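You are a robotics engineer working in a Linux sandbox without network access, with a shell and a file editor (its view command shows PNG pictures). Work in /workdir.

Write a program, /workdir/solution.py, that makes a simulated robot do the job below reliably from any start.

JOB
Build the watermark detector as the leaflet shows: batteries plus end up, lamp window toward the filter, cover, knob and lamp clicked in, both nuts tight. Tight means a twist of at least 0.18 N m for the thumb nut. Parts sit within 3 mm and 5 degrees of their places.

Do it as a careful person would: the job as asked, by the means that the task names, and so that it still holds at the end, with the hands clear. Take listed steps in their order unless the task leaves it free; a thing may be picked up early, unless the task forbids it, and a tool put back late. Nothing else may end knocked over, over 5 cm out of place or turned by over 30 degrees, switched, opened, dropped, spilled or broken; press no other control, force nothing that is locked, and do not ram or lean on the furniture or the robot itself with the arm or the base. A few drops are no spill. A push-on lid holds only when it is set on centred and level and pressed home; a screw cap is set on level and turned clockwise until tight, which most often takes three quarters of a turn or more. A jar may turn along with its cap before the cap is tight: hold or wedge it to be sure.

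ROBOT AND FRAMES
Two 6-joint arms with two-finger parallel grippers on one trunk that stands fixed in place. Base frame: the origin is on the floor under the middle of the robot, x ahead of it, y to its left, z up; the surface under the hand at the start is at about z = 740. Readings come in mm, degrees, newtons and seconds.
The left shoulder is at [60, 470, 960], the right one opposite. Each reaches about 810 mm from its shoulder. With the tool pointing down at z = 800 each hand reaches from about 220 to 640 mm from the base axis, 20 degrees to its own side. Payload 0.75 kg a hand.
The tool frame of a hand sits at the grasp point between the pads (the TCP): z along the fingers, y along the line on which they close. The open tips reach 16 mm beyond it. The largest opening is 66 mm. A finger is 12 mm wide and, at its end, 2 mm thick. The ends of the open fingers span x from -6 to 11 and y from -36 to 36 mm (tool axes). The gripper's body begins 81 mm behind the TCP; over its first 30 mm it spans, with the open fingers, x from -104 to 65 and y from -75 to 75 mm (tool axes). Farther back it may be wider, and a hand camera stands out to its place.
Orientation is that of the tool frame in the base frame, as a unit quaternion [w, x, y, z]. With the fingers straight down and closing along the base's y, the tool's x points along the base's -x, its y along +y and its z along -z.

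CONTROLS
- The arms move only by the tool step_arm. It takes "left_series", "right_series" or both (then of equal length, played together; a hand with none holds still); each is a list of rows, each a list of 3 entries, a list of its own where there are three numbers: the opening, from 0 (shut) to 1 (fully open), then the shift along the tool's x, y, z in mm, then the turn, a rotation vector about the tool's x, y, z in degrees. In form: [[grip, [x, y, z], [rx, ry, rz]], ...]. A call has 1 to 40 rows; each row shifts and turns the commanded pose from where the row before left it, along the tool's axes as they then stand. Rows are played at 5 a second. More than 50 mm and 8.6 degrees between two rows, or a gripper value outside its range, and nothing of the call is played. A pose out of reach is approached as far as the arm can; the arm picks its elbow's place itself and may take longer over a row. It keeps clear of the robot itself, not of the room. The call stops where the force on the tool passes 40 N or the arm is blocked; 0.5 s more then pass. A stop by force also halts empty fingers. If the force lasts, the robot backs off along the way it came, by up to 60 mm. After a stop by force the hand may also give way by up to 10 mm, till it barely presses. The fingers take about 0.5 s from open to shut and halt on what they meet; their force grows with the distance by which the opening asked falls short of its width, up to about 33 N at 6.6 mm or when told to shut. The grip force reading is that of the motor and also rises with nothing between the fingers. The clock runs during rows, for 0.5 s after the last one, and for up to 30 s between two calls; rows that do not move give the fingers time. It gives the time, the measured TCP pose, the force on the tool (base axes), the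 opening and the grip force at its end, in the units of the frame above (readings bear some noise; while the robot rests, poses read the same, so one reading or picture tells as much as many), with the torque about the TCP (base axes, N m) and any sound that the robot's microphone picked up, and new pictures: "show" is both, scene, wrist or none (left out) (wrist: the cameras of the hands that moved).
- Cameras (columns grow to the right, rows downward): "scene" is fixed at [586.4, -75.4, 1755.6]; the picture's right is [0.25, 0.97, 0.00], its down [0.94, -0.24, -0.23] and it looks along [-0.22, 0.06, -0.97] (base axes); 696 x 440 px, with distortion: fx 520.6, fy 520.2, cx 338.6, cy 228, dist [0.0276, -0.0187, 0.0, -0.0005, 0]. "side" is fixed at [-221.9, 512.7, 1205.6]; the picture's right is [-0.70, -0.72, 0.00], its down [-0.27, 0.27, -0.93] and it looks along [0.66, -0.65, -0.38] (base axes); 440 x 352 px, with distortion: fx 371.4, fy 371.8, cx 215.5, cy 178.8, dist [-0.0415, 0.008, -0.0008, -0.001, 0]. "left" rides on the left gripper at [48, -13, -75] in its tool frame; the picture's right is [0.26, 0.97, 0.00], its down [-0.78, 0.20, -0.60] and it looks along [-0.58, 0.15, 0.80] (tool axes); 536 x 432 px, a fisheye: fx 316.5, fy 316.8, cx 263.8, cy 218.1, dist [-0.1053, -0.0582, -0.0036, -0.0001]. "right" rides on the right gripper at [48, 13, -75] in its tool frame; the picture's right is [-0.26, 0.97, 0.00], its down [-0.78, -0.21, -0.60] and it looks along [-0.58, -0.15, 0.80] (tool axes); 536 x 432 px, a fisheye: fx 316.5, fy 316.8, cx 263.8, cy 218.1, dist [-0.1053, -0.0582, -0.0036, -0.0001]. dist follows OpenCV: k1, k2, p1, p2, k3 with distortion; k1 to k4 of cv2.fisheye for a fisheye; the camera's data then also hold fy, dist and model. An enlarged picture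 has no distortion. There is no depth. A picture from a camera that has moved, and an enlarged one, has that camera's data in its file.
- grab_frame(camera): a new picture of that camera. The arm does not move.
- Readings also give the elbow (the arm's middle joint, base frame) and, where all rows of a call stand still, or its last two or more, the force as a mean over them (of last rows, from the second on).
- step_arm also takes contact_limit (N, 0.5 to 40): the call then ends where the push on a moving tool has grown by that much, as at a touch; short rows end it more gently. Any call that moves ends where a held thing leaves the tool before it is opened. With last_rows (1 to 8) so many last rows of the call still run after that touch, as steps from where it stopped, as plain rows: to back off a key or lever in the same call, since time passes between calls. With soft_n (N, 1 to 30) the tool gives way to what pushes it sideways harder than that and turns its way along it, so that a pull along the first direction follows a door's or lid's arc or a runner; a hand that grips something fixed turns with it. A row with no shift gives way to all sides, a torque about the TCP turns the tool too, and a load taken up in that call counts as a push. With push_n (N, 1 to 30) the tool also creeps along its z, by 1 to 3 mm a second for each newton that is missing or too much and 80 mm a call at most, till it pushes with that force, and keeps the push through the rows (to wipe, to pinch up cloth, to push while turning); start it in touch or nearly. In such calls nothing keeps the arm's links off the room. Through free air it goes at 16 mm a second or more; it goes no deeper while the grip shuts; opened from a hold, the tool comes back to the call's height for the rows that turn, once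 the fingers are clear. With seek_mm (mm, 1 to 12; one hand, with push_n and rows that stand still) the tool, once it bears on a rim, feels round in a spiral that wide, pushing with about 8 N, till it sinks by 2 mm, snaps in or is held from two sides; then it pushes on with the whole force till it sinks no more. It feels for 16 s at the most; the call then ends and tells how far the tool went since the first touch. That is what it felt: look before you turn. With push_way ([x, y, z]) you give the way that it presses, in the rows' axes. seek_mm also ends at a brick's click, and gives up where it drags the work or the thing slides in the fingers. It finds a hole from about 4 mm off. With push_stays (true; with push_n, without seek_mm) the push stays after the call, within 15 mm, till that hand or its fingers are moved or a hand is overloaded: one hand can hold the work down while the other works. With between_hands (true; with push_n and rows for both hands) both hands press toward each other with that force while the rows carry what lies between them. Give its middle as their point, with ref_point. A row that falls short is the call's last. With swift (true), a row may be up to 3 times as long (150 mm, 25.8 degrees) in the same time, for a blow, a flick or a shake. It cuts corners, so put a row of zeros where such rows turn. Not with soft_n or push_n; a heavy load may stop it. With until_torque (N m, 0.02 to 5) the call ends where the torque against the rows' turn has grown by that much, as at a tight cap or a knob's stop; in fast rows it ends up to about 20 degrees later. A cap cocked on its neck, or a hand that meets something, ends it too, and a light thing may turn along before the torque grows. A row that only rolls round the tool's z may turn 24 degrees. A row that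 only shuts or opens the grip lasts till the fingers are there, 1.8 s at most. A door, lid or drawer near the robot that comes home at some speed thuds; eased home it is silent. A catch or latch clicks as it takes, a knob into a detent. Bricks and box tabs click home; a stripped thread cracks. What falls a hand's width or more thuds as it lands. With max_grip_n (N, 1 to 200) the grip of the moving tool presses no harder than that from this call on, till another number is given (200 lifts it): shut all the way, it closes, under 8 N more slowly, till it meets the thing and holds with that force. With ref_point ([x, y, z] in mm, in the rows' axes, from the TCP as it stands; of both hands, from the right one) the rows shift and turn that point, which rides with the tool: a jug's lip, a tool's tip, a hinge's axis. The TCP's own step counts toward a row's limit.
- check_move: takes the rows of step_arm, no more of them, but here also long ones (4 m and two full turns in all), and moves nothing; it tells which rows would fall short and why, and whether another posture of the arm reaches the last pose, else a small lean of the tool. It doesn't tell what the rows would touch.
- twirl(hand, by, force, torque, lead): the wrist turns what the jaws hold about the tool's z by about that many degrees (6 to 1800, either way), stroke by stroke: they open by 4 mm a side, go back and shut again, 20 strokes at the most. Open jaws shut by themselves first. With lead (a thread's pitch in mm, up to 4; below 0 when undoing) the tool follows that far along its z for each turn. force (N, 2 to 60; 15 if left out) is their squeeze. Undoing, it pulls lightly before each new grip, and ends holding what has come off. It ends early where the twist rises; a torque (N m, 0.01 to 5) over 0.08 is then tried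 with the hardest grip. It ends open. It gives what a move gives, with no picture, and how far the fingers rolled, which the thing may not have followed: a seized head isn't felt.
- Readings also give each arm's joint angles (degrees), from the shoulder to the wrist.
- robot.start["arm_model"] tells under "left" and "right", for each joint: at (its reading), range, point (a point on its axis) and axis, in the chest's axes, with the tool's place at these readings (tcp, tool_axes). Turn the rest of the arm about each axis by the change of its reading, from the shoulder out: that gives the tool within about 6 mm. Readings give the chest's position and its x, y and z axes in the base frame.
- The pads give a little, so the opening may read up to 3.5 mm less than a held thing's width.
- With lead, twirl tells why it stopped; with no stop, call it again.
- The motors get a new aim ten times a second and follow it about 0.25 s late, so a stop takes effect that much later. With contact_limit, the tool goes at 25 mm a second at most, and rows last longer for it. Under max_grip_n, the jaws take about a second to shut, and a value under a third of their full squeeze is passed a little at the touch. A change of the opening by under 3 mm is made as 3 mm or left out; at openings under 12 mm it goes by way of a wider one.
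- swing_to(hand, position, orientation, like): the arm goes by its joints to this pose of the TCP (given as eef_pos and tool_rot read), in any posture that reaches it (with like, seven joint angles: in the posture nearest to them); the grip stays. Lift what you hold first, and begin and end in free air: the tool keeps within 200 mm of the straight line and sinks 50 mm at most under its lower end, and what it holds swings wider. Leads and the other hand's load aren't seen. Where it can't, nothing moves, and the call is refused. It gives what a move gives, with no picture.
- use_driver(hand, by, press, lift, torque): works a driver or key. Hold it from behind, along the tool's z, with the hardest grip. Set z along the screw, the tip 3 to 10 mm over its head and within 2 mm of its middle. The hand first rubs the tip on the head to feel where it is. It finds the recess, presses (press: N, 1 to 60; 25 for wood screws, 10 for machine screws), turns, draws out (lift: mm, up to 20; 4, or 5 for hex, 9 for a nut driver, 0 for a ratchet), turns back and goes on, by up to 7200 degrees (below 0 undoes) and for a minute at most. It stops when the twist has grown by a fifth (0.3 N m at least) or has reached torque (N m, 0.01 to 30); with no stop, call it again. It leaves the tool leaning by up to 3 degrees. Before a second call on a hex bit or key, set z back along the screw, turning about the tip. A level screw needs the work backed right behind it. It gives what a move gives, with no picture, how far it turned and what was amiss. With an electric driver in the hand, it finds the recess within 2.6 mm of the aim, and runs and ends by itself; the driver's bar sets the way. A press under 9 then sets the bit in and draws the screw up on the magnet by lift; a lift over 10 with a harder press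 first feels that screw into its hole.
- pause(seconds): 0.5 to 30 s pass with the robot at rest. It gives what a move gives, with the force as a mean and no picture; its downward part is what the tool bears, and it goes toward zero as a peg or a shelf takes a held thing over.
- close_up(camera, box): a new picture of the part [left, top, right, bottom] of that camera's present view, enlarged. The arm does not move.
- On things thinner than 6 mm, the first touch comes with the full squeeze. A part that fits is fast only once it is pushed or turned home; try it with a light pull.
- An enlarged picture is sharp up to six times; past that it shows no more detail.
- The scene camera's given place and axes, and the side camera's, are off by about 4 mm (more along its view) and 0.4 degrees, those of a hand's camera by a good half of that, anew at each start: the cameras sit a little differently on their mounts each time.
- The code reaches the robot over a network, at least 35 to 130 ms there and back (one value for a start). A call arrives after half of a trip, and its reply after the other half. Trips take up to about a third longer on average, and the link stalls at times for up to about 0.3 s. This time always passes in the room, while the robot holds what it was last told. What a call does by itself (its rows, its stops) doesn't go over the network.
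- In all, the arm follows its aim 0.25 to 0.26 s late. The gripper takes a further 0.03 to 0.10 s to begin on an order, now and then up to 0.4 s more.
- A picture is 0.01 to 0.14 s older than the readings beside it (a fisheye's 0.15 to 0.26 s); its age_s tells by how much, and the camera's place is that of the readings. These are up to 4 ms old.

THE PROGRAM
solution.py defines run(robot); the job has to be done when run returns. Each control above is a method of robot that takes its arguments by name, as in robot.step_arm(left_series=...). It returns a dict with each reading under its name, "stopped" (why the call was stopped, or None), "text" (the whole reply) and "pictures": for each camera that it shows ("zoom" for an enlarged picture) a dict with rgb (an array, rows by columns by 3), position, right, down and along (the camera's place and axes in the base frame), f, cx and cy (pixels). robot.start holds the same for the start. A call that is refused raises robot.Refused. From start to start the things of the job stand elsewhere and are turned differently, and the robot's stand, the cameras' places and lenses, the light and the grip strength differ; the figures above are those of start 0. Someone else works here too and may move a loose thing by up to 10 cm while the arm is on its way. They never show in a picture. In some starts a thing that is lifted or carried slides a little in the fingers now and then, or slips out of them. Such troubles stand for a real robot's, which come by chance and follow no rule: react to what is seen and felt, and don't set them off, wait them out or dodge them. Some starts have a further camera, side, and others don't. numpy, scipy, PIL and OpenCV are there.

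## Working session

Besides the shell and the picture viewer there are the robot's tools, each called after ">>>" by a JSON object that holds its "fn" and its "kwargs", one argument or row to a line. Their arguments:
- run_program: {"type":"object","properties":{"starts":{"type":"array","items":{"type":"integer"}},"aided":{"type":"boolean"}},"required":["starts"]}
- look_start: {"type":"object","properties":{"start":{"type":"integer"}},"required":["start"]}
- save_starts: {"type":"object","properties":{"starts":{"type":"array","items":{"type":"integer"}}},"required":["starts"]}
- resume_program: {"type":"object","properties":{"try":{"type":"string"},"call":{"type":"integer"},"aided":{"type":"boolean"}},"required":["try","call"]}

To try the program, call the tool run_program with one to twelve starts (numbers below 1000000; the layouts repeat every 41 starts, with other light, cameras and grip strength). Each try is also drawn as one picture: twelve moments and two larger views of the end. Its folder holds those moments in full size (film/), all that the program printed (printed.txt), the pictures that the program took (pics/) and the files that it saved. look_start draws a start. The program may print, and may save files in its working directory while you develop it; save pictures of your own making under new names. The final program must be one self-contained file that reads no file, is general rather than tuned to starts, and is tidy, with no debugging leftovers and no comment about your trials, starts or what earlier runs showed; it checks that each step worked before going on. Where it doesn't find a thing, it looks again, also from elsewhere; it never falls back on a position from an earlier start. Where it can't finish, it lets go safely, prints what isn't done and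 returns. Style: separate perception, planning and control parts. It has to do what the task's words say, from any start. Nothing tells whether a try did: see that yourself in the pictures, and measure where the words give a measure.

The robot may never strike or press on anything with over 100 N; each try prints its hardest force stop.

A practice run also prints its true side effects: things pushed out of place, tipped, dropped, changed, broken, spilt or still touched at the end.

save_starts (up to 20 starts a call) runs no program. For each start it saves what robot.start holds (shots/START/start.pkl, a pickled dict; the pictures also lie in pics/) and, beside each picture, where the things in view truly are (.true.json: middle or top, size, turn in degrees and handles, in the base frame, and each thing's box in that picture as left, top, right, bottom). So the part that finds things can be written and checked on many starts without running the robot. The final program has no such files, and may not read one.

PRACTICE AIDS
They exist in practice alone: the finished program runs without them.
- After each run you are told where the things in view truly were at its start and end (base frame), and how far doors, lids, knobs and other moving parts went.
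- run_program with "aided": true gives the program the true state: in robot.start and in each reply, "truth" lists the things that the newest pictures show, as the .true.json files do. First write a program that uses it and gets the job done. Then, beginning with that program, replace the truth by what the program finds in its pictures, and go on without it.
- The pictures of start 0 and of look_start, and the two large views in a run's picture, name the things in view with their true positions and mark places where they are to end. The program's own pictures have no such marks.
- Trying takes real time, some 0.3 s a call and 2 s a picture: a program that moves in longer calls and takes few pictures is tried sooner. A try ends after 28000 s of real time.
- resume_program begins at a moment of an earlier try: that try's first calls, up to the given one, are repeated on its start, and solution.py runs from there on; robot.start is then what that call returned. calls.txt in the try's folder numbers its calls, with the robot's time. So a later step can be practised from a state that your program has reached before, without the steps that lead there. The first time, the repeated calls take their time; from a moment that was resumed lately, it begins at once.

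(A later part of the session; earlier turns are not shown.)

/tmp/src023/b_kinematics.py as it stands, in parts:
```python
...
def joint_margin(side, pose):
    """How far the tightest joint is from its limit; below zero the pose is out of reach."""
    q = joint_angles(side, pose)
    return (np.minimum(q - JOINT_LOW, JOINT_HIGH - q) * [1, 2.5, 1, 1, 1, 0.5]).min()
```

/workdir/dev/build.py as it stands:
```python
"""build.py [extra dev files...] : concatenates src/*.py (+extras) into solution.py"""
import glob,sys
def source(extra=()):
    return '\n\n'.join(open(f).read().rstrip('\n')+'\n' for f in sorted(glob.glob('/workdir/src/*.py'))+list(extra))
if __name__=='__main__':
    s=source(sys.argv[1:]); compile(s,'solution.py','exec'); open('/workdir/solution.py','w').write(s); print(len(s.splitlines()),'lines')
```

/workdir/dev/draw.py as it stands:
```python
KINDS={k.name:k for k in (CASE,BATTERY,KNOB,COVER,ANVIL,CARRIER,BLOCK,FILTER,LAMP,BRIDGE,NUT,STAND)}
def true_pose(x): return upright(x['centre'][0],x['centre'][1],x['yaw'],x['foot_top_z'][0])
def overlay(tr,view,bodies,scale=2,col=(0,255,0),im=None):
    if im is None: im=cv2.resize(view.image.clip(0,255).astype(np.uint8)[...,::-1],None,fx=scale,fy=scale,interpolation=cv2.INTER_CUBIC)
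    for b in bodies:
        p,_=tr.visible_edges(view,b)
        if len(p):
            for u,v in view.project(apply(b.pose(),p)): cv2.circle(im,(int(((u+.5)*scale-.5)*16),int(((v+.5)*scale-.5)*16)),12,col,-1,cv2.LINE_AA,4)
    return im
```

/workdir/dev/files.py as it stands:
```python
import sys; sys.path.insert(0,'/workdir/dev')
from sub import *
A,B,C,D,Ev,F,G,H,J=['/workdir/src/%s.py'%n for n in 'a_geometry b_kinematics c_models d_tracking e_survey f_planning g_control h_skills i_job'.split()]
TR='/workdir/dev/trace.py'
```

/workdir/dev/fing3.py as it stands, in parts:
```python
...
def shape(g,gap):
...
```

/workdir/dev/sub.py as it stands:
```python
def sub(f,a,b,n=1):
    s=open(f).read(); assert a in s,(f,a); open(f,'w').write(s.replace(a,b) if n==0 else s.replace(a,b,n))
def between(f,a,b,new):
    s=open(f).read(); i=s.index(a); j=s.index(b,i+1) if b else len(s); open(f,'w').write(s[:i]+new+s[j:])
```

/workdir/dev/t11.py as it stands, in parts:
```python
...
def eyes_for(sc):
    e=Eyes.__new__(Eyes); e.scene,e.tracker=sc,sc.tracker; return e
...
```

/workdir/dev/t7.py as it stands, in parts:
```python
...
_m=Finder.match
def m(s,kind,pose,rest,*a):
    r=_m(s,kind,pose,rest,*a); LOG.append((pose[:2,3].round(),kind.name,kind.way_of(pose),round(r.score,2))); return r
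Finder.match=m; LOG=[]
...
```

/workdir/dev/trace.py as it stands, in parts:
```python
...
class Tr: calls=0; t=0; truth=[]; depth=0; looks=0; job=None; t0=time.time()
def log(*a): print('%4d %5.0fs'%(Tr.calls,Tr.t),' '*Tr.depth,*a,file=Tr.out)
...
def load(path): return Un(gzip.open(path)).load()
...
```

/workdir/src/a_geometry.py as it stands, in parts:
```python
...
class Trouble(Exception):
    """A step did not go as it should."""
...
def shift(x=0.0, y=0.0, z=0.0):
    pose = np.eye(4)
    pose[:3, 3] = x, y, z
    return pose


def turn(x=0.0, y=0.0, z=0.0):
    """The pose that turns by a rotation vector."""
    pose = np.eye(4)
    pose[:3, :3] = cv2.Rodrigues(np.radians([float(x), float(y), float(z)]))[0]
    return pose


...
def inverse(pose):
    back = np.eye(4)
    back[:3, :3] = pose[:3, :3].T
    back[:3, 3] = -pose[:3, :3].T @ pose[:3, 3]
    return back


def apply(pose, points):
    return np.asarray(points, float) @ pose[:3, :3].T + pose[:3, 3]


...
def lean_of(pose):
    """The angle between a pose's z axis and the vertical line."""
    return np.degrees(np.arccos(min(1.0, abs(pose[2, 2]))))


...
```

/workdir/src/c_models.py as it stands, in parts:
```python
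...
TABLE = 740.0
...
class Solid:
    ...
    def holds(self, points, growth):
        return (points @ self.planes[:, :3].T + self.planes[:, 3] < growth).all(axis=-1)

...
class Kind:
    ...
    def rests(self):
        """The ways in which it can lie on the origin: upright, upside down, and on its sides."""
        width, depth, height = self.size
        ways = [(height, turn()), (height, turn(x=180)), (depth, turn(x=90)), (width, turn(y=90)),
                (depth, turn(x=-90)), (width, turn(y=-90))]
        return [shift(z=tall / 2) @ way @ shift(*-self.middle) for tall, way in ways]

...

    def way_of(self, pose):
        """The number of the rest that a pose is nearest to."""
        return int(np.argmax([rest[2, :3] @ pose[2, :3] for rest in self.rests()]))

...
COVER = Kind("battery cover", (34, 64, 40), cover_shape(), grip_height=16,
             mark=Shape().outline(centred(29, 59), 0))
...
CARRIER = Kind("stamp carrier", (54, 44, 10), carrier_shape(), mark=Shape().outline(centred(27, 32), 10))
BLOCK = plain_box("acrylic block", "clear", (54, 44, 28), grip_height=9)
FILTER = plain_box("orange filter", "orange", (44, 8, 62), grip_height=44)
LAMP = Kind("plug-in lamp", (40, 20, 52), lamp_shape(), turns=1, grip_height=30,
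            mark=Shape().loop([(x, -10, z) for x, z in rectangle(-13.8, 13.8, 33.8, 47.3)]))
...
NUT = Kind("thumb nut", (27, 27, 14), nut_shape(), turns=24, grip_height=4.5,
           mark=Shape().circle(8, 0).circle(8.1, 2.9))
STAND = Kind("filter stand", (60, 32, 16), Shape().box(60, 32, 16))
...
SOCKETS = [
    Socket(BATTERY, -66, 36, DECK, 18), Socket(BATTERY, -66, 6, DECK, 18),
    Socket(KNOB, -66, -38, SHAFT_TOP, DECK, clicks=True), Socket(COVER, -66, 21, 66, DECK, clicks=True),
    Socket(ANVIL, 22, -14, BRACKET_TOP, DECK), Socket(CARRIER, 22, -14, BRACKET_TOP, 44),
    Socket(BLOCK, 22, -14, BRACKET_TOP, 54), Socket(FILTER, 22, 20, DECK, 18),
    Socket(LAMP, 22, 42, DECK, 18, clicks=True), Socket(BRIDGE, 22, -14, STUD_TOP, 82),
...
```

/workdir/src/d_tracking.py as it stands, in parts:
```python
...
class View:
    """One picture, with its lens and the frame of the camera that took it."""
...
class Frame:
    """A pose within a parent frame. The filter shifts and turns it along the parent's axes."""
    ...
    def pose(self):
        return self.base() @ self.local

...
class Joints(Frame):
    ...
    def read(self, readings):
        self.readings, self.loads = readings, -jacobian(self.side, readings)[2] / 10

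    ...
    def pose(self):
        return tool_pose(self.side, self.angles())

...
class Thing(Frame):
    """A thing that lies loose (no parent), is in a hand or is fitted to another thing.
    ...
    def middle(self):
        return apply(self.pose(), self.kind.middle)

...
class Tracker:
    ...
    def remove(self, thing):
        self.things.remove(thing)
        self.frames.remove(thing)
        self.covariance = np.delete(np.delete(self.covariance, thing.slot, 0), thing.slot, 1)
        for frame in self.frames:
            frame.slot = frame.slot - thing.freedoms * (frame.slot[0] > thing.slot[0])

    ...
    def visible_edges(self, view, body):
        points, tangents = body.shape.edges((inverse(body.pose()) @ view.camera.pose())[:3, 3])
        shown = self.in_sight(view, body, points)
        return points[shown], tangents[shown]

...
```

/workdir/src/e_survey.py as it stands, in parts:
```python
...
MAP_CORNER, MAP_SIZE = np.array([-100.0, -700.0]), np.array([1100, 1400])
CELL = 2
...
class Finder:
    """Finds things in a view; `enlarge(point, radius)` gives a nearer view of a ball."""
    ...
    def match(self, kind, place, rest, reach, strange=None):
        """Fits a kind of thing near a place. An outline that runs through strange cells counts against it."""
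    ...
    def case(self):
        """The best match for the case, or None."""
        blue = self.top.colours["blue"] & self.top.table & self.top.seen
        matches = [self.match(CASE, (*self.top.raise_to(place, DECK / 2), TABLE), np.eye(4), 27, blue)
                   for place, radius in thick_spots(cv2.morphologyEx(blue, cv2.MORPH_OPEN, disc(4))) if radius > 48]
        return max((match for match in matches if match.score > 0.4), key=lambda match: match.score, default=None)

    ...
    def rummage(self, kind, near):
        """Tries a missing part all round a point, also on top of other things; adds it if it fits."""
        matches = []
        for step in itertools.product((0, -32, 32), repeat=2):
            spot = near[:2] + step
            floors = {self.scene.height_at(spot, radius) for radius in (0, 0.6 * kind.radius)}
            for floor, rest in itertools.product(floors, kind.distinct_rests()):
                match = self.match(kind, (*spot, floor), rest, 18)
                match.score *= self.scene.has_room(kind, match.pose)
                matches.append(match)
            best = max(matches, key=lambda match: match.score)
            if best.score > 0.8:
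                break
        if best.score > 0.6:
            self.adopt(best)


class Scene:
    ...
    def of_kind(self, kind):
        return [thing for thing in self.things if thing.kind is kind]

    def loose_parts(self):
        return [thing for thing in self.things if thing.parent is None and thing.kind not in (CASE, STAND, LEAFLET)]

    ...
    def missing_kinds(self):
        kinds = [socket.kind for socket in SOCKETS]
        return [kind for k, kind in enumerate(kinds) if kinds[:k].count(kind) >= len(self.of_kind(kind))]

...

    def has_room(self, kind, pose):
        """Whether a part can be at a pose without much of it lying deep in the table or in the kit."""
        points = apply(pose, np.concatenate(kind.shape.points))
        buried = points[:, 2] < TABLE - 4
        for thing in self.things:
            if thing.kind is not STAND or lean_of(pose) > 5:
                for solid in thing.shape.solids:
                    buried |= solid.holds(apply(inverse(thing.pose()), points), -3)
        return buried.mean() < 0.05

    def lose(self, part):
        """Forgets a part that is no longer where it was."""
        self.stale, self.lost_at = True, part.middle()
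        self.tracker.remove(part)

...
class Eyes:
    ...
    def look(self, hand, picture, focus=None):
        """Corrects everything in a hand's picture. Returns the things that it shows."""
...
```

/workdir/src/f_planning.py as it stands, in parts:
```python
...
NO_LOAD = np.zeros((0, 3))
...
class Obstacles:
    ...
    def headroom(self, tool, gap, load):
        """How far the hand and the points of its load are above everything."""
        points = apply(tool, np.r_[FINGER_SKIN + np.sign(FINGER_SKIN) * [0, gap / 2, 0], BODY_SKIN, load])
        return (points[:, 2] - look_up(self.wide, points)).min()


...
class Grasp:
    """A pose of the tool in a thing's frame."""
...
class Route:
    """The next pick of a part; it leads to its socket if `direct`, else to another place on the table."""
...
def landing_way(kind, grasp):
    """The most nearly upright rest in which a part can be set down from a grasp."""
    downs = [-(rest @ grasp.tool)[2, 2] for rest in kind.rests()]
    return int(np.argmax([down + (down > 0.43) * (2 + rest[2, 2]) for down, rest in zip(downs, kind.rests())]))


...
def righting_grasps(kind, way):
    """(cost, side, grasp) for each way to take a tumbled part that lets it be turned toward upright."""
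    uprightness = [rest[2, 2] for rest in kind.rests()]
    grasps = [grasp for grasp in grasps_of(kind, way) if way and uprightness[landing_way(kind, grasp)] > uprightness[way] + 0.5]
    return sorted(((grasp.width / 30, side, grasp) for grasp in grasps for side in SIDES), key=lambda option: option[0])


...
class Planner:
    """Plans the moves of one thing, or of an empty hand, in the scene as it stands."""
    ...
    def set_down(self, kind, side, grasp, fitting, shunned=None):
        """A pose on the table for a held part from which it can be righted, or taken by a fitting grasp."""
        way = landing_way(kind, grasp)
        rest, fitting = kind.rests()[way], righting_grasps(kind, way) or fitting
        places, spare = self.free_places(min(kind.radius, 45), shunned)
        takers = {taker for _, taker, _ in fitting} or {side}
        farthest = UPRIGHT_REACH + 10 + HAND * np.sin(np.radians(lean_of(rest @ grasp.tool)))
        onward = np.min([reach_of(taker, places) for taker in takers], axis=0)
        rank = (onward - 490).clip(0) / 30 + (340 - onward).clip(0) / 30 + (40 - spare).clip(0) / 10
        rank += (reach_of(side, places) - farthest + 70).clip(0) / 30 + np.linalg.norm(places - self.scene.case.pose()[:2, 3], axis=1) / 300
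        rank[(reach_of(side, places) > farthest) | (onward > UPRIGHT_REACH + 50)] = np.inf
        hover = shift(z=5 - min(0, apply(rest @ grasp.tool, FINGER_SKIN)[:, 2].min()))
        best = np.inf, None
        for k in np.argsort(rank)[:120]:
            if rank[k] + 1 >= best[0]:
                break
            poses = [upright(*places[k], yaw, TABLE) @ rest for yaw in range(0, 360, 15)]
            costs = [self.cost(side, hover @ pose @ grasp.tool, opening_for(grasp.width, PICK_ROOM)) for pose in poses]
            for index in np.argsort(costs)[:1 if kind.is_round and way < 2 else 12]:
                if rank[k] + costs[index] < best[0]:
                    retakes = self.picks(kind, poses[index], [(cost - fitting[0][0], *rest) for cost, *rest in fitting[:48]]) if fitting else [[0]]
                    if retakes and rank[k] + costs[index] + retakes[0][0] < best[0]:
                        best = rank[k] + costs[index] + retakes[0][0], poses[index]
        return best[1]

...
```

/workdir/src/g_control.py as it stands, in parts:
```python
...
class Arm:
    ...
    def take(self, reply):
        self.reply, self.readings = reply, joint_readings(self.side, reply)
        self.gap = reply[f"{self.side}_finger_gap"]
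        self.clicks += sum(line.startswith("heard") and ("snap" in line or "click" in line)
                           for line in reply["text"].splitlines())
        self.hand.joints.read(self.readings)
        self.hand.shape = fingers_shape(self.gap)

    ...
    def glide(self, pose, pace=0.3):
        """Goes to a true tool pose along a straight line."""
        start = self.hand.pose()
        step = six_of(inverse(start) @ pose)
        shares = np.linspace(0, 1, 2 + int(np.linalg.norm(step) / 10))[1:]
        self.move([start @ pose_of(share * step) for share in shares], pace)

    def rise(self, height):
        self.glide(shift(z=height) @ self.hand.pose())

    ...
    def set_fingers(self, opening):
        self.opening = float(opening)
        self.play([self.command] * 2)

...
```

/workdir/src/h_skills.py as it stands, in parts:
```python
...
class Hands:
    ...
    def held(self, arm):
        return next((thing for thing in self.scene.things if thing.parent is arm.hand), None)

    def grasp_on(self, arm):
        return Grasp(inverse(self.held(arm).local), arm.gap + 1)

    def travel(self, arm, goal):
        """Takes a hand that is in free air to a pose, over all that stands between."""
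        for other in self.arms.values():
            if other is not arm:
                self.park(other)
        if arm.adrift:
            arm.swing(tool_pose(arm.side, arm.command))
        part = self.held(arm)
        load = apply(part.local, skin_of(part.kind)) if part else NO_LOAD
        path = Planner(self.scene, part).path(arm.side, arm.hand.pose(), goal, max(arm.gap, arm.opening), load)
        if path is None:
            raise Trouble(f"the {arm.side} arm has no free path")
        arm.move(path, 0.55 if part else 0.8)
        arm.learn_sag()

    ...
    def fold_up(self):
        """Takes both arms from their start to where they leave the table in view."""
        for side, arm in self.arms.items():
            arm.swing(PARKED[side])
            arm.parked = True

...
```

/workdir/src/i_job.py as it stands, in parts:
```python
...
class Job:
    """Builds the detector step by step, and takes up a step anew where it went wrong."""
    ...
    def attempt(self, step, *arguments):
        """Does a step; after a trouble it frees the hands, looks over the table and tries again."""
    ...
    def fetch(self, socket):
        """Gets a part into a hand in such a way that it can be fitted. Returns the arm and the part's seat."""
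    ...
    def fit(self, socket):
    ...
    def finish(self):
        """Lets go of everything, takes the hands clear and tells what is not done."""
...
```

View /workdir/view/m.jpg

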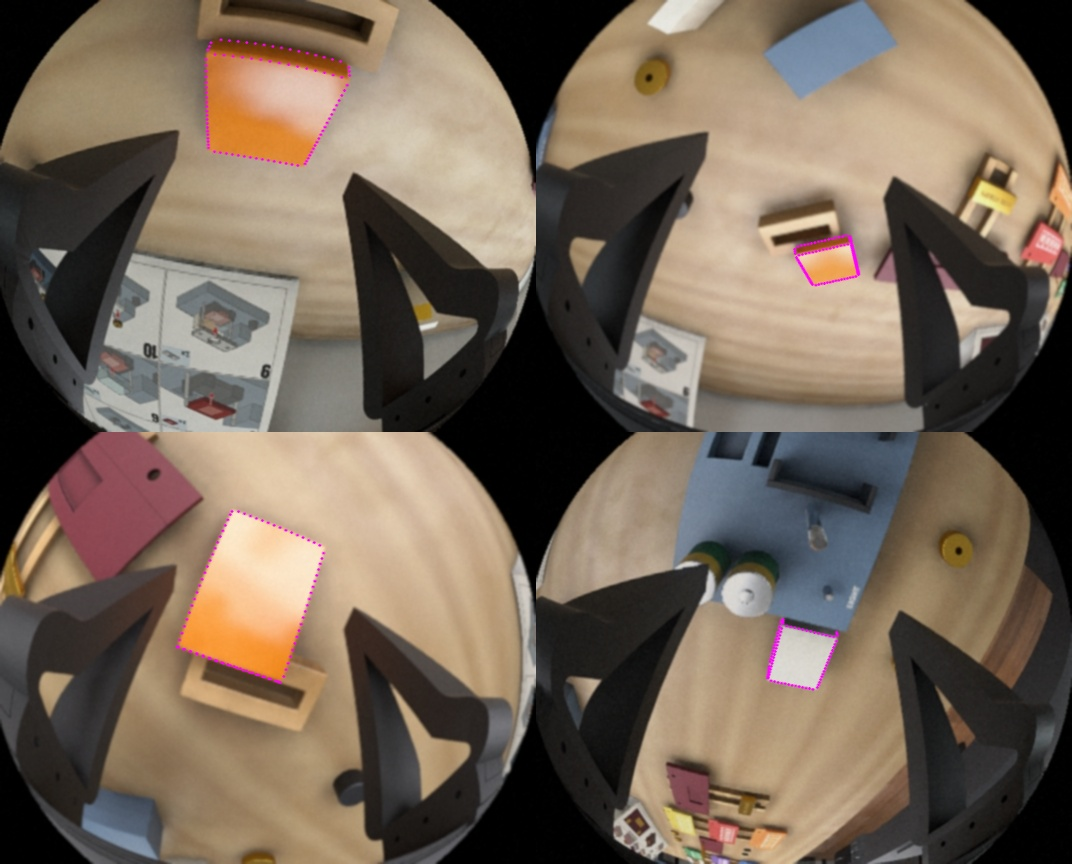

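```bash
cd /workdir; cat > dev/t14.py <<'E'
"""false finds of rummage: the part is far away"""
exec(open('/workdir/dev/t13.py').read().split("\nif __name__")[0])
cv2.setNumThreads(1)
rng=np.random.default_rng(int(sys.argv[1])); P=sorted(glob.glob('/workdir/runs/022_start*/st/look*.pkl')); n=0; t00=time.time()
for i in rng.permutation(len(P)):
    sc,hand,f,p,T=load(P[i])
    if any(t.parent is hand for t in sc.things) or hand.pose()[2,3]<850: continue
    sc.clutter=np.zeros(MAP_SIZE//CELL,np.uint8)
    for t in sc.things: t.oriented=True
    c=hand.camera.pose(); d=apply(c,[0,-.25,1])-c[:3,3]; near=c[:3,3]+d*(TABLE+15-c[2,3])/d[2]
    far=[t for t in sc.loose_parts() if np.linalg.norm(t.middle()-near)>150]
    if not far or np.linalg.norm(near-c[:3,3])>300: continue
    t=far[rng.integers(len(far))]; sc.tracker.remove(t); e=eyes_for(sc); e.look(hand,p); v=View(p,hand.camera); LOG.clear(); t0=time.time()
    Finder(sc,v,lambda *a:v).rummage(t.kind,near); b=max(LOG,key=lambda r:r.score)
    th=Thing(t.kind,None,b.pose)
    if not sc.missing_kinds(): sc.tracker.remove(sc.things[-1])
    nv=len(sc.tracker.visible_edges(v,th)[0]); keep=sc.things[:]; sc.things[:]=[]; v.camera=Frame(None,c); na=len(sc.tracker.visible_edges(v,th)[0])
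    print(P[i][-19:-4],t.kind.name[-6:],'%.0fs'%(time.time()-t0),'dcase %.0f'%np.linalg.norm(near-sc.case.middle()),'%.2f%s%d'%(b.score,'L' if b.leaning else 'f',b.kind.way_of(b.pose)),'z%.0f'%(b.pose[2,3]-TABLE),nv,na,flush=True)
    if time.time()-t00>float(sys.argv[2]): break
E
OMP_NUM_THREADS=1 python3 dev/t14.py 1 330 > /tmp/a.txt & OMP_NUM_THREADS=1 python3 dev/t14.py 2 330 > /tmp/b.txt; wait; cat /tmp/a.txt /tmp/b.txt | sort -k2,3
```

```text
t16/st/look0097  plate 15s dcase 115 0.19L0 z36 62 111
t17/st/look0033  plate 16s dcase 27 0.49f2 z78 52 111
t22/st/look0065  plate 20s dcase 36 0.39f2 z78 49 111
t22/st/look0021  plate 27s dcase 61 0.55L2 z90 87 111
t13/st/look0074 arrier 25s dcase 25 0.33L2 z53 3 148
t21/st/look0026 arrier 27s dcase 33 0.34f1 z42 37 108
t20/st/look0022 arrier 29s dcase 37 0.30L3 z98 29 46
t17/st/look0020 attery 10s dcase 172 0.23f2 z25 94 94
t22/st/look0079 attery 6s dcase 39 0.48L1 z85 83 91
t20/st/look0019 attery 9s dcase 55 0.50L1 z96 63 91
t19/st/look0035 bridge 24s dcase 33 0.39L3 z164 127 159
t18/st/look0391 bridge 26s dcase 56 0.46L3 z144 139 159
t14/st/look0426 filter 15s dcase 48 0.29f0 z82 71 117
t10/st/look0031 filter 16s dcase 122 0.22L2 z56 98 117
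t10/st/look0484 mb nut 6s dcase 21 0.35f0 z83 65 65
t10/st/look0611 mb nut 6s dcase 42 0.45f0 z111 64 64
t10/st/look0667 mb nut 11s dcase 62 0.51f0 z106 64 64
t13/st/look0525 mb nut 7s dcase 11 0.37f2 z93 30 77
t13/st/look0568 mb nut 6s dcase 21 0.65L0 z99 51 62
t13/st/look0572 mb nut 8s dcase 51 0.36f0 z110 64 64
t13/st/look0597 mb nut 7s dcase 37 0.77L0 z94 30 64
t14/st/look0577 mb nut 7s dcase 72 0.23L0 z90 64 64
t14/st/look0646 mb nut 10s dcase 16 0.49f0 z110 64 64
t14/st/look0672 mb nut 9s dcase 9 0.51f0 z107 64 64
t16/st/look0669 mb nut 8s dcase 54 0.46f0 z111 63 63
t16/st/look0669 mb nut 8s dcase 54 0.46f0 z111 63 63
t16/st/look0691 mb nut 9s dcase 19 0.39f0 z109 64 64
t17/st/look0664 mb nut 9s dcase 62 0.46L2 z107 51 68
t17/st/look0717 mb nut 10s dcase 19 0.54f0 z107 64 64
t17/st/look0717 mb nut 9s dcase 19 0.54f0 z107 64 64
t18/st/look0461 mb nut 6s dcase 75 0.60L2 z93 66 76
t18/st/look0461 mb nut 9s dcase 75 0.60L2 z93 66 76
t19/st/look0581 mb nut 6s dcase 44 0.33L2 z128 28 77
t19/st/look0581 mb nut 7s dcase 44 0.33L2 z128 28 77
t20/st/look0664 mb nut 9s dcase 24 0.48f2 z94 27 76
t20/st/look0703 mb nut 8s dcase 49 0.56L1 z115 54 81
t20/st/look0728 mb nut 7s dcase 3 0.71L0 z96 50 64
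t20/st/look0735 mb nut 10s dcase 3 0.73L0 z95 43 64
t20/st/look0742 mb nut 10s dcase 4 0.73L0 z94 54 64
t20/st/look0766 mb nut 7s dcase 46 0.45f1 z120 82 83
t21/st/look0706 mb nut 8s dcase 27 0.40f0 z107 64 64
t22/st/look0034 mb nut 8s dcase 142 0.59L1 z25 78 82
t22/st/look0444 mb nut 9s dcase 39 0.35f2 z96 44 51
t22/st/look0589 mb nut 11s dcase 62 0.67L0 z98 39 64
t22/st/look0631 mb nut 8s dcase 46 0.40f0 z106 61 61
t19/st/look0030 n lamp 27s dcase 152 0.52L5 z35 91 91
t20/st/look0517 n lamp 58s dcase 23 0.69L2 z102 80 91
t22/st/look0031 n lamp 43s dcase 117 0.66f0 z28 111 111
t16/st/look0027 r knob 5s dcase 90 0.48L0 z52 44 44
t21/st/look0055 r knob 4s dcase 56 0.27L2 z53 25 38
```

```bash
cd /workdir; cat > /tmp/p3.py <<'E'
exec(open('/workdir/dev/files.py').read())
between(Ev,'''    def has_room(self, kind, pose):''','''    def lose(self, part):''','''    def has_room(self, kind, pose):
        """Whether a part can be at a pose without its core lying in the table or in the kit."""
        inward = np.maximum(0.3, 1 - 8 / np.array(kind.size))
        core = apply(pose, kind.middle + (np.concatenate(kind.shape.points) - kind.middle) * inward)
        buried = core[:, 2] < TABLE - 1
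        for thing in self.things:
            if thing.kind is not STAND or lean_of(pose) > 5:
                for solid in thing.shape.solids:
                    buried |= solid.holds(apply(inverse(thing.pose()), core), 0)
        return buried.mean() < 0.05

''')
sub(Ev,'''match.score *= self.scene.has_room(kind, match.pose)
''','''match.score *= self.scene.has_room(kind, match.pose) * (1 if floor == TABLE else 0.87)
''')
sub(C,'''    def way_of(self, pose):''','''    def uprightness(self, pose):
        """1 for a pose in which it stands as it must, 0 on its side and -1 on its head."""
        return abs(pose[2, 2]) if self.plain else pose[2, 2]

    def way_of(self, pose):''')
sub(F,'''(2 + rest[2, 2]) for down''','''(2 + kind.uprightness(rest)) for down''')
sub(F,'''[rest[2, 2] for rest in kind.rests()]''','''[kind.uprightness(rest) for rest in kind.rests()]''')
sub(F,'''if way and uprightness[''','''if uprightness[''')
sub(F,'''        way = landing_way(kind, grasp)
        rest, fitting''','''        way = landing_way(kind, grasp)
        if way == 1 and kind.plain:
            way, grasp = 0, Grasp(kind.rests()[1] @ grasp.tool, grasp.width)
        rest, fitting''')
sub(H,'''        part = self.held(arm)
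        planner = Planner(self.scene, part)
''','''        part = self.held(arm)
        if part.kind.plain and landing_way(part.kind, self.grasp_on(arm)) == 1:
            part.local = part.local @ part.kind.rests()[1]
        planner = Planner(self.scene, part)
''')
E
python3 /tmp/p3.py; cat > dev/exp.py <<'E'
START=int(os.getcwd().split('start')[-1])
# (socket, amount) ; amount a tuple (x,y,z) = drop over the case
PLAN={24:[(2,75),(7,6)],25:[(8,45),(0,(-30,40,70))],26:[(7,6),(3,60)],27:[(7,50),(5,(10,-5,120))],28:[(7,7),(10,(70,35,60))],29:[(7,3),(6,60)],30:[(7,5),(2,(-35,-40,60))],31:[(10,110),(8,(-50,20,60))]}
def spill(job,socket,amount):
    hands=job.hands; part=[p for p in job.scene.loose_parts() if p.kind is socket.kind][0]; kind=part.kind
    if isinstance(amount,tuple):
        arm,seat=job.fetch(socket); part=hands.held(arm); seat=seat.copy(); seat[:3,3]=amount
        hands.travel(arm,job.scene.case.pose()@seat@inverse(part.local))
        arm.set_fingers(66); arm.rise(40); part.local=inverse(arm.hand.pose())@job.scene.case.pose()@seat; arm.set_fingers(0); log('SPILT',kind.name); return
    picks=Planner(job.scene,part).picks(kind,part.pose())
    if kind in(LAMP,): picks=[p for p in picks if p[2].width>30] or picks
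    _,side,grasp=picks[0]
    arm=hands.take(Route(part,0,side,grasp,False)); arm.rise(25)
    if kind is FILTER:
        arm.glide(shift(*(part.pose()[:3,1]*amount))@arm.hand.pose())
        if amount>20: arm.glide(arm.hand.pose()@turn(y=-20))
    else:
        arm.rise(25); best=None
        for a in (amount,-amount,amount*.75,-amount*.75,amount*.6,-amount*.6):
            for yaw in (0,30,-30,60,-60,90,-90,120,-120,150,-150,180):
                for z in (0,30,60):
                    p=arm.hand.pose(); q=shift(*p[:3,3])@shift(z=z)@turn(z=yaw)@shift(*-p[:3,3])@p@turn(y=a)
                    if best is None and joint_margin(side,q)>4 and Planner(job.scene,part).obstacles.headroom(q,66,NO_LOAD)>10: best=q
        if best is not None: hands.travel(arm,best)
    arm.set_fingers(66); arm.set_fingers(0); log('SPILT',kind.name)
def experiment(robot):
    job=Job(robot); job.hands.fold_up(); job.attempt(job.make_room)
    for k,amount in PLAN[START]:
        done=[]
        def step():
            if not done:
                spill(job,SOCKETS[k],amount); done.append(1); raise Trouble('spilt')
            for s in SOCKETS:
                if s.kind is SOCKETS[k].kind:
                    if s.kind in(CARRIER,BLOCK,NUT,COVER):
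                        part=job.scene.of_kind(s.kind)
                        if len(part)>1 and s.kind is NUT:
                            job.fit(s); continue
                        arm,seat=job.fetch(s); log('FETCHED',[(x['centre'],x['tilt']) for x in Tr.truth if x['name']==s.kind.name]); job.hands.set_down(arm)
                    else: job.fit(s)
        try: job.attempt(step); log('RECOVERED',SOCKETS[k].kind.name)
        except Trouble: log('FAILED',SOCKETS[k].kind.name); break
    job.finish()
ATTEMPTS=5
E
python3 dev/build.py dev/trace.py dev/exp.py; sed -i 's/^def m(s,kind,pose,rest,\*a):/def m(s,kind,place,rest,*a):/; s/r=_m(s,kind,pose,rest,\*a); LOG.append((pose\[:2,3\].round(),kind.name,kind.way_of(pose)/r=_m(s,kind,place,rest,*a); LOG.append((np.round(place[:2]),kind.name,kind.way_of(rest)/; s/    if not hasattr(job.scene,.lost_at.).*/    if not hasattr(job.scene,"clutter"): job.scene.clutter=np.zeros(MAP_SIZE\/\/CELL,np.uint8)/' dev/t7.py; python3 dev/t7.py runs/023_start26/st/0002_survey.pkl runs/023_start30/st/0092_survey.pkl runs/022_start16/st/0002_survey.pkl | cut -c1-700
```

```text
2613 lines
runs/023_start26/st/0002_survey.pkl ['battery', 'battery', 'dimmer knob']
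[] [] 13.1s 63
[547.  17.]case:0:0.92 [617. 168.]cover:0:0.88 [ 569. -140.]bridge:0:1.00 [441. -99.]plate:0:0.28 [ 441. -100.]carrier:0:0.73 [442. -96.]block:0:0.28 [366.  38.]battery:0:0.84 [366.  38.]lamp:0:0.34 [363.  33.]nut:0:0.53 [445. 210.]battery:0:0.86 [445. 210.]lamp:0:0.34 [443. 207.]nut:0:0.51 [514. 242.]filter:0:0.59 [512. 239.]nut:0:0.27 [ 353. -143.]cover:0:0.28 [ 350. -150.]plate:0:1.00 [ 350. -150.]carrier:0:0.29 [ 352. -146.]block:0:0.30 [573. 292.]battery:0:0.52 [572. 290.]knob:0:0.94 [572. 290.]nut:0:0.27 [ 422. -200.]battery:0:0.37 [ 420. -209.]nut:0:0.97 [676. 311.]battery:0:0.34 [676. 311.]lamp:0:0.99 [395. 313.]battery:0:0.44 [396. 314.]filter:0:0.30 [391. 312.]nut:0:0.97 [ 428. -29
runs/023_start30/st/0092_survey.pkl ['orange filter']
[<__main__.Thing object at 0x7f9223355550>] [] 5.3s 3
[565.  99.]filter:2:0.63
runs/022_start16/st/0002_survey.pkl ['battery', 'battery', 'dimmer knob']
[] [] 11.3s 54
[466.  15.]case:0:0.99 [312. -42.]battery:0:0.95 [312. -42.]lamp:0:0.45 [316. -42.]nut:0:0.59 [ 417. -141.]battery:0:0.44 [ 413. -140.]filter:0:0.29 [ 422. -142.]nut:0:0.97 [517. 170.]filter:0:0.31 [521. 172.]lamp:0:0.95 [529. 176.]nut:0:0.29 [ 312. -113.]cover:0:0.29 [ 315. -114.]plate:0:0.80 [ 316. -114.]carrier:0:0.29 [ 314. -113.]block:0:0.34 [334. 180.]battery:0:0.50 [331. 177.]filter:0:0.33 [334. 179.]lamp:0:0.43 [338. 184.]nut:0:0.97 [596. 168.]battery:0:0.97 [595. 168.]lamp:0:0.34 [605. 172.]nut:0:0.60 [459. 239.]cover:0:0.87 [464. 243.]plate:0:0.31 [465. 243.]bridge:0:0.34 [ 504. -216.]bridge:0:1.00 [435. 299.]knob:0:0.84 [580. 267.]filter:0:0.86 [585. 270.]lamp:0:0.29 [ 574. -328.]
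```

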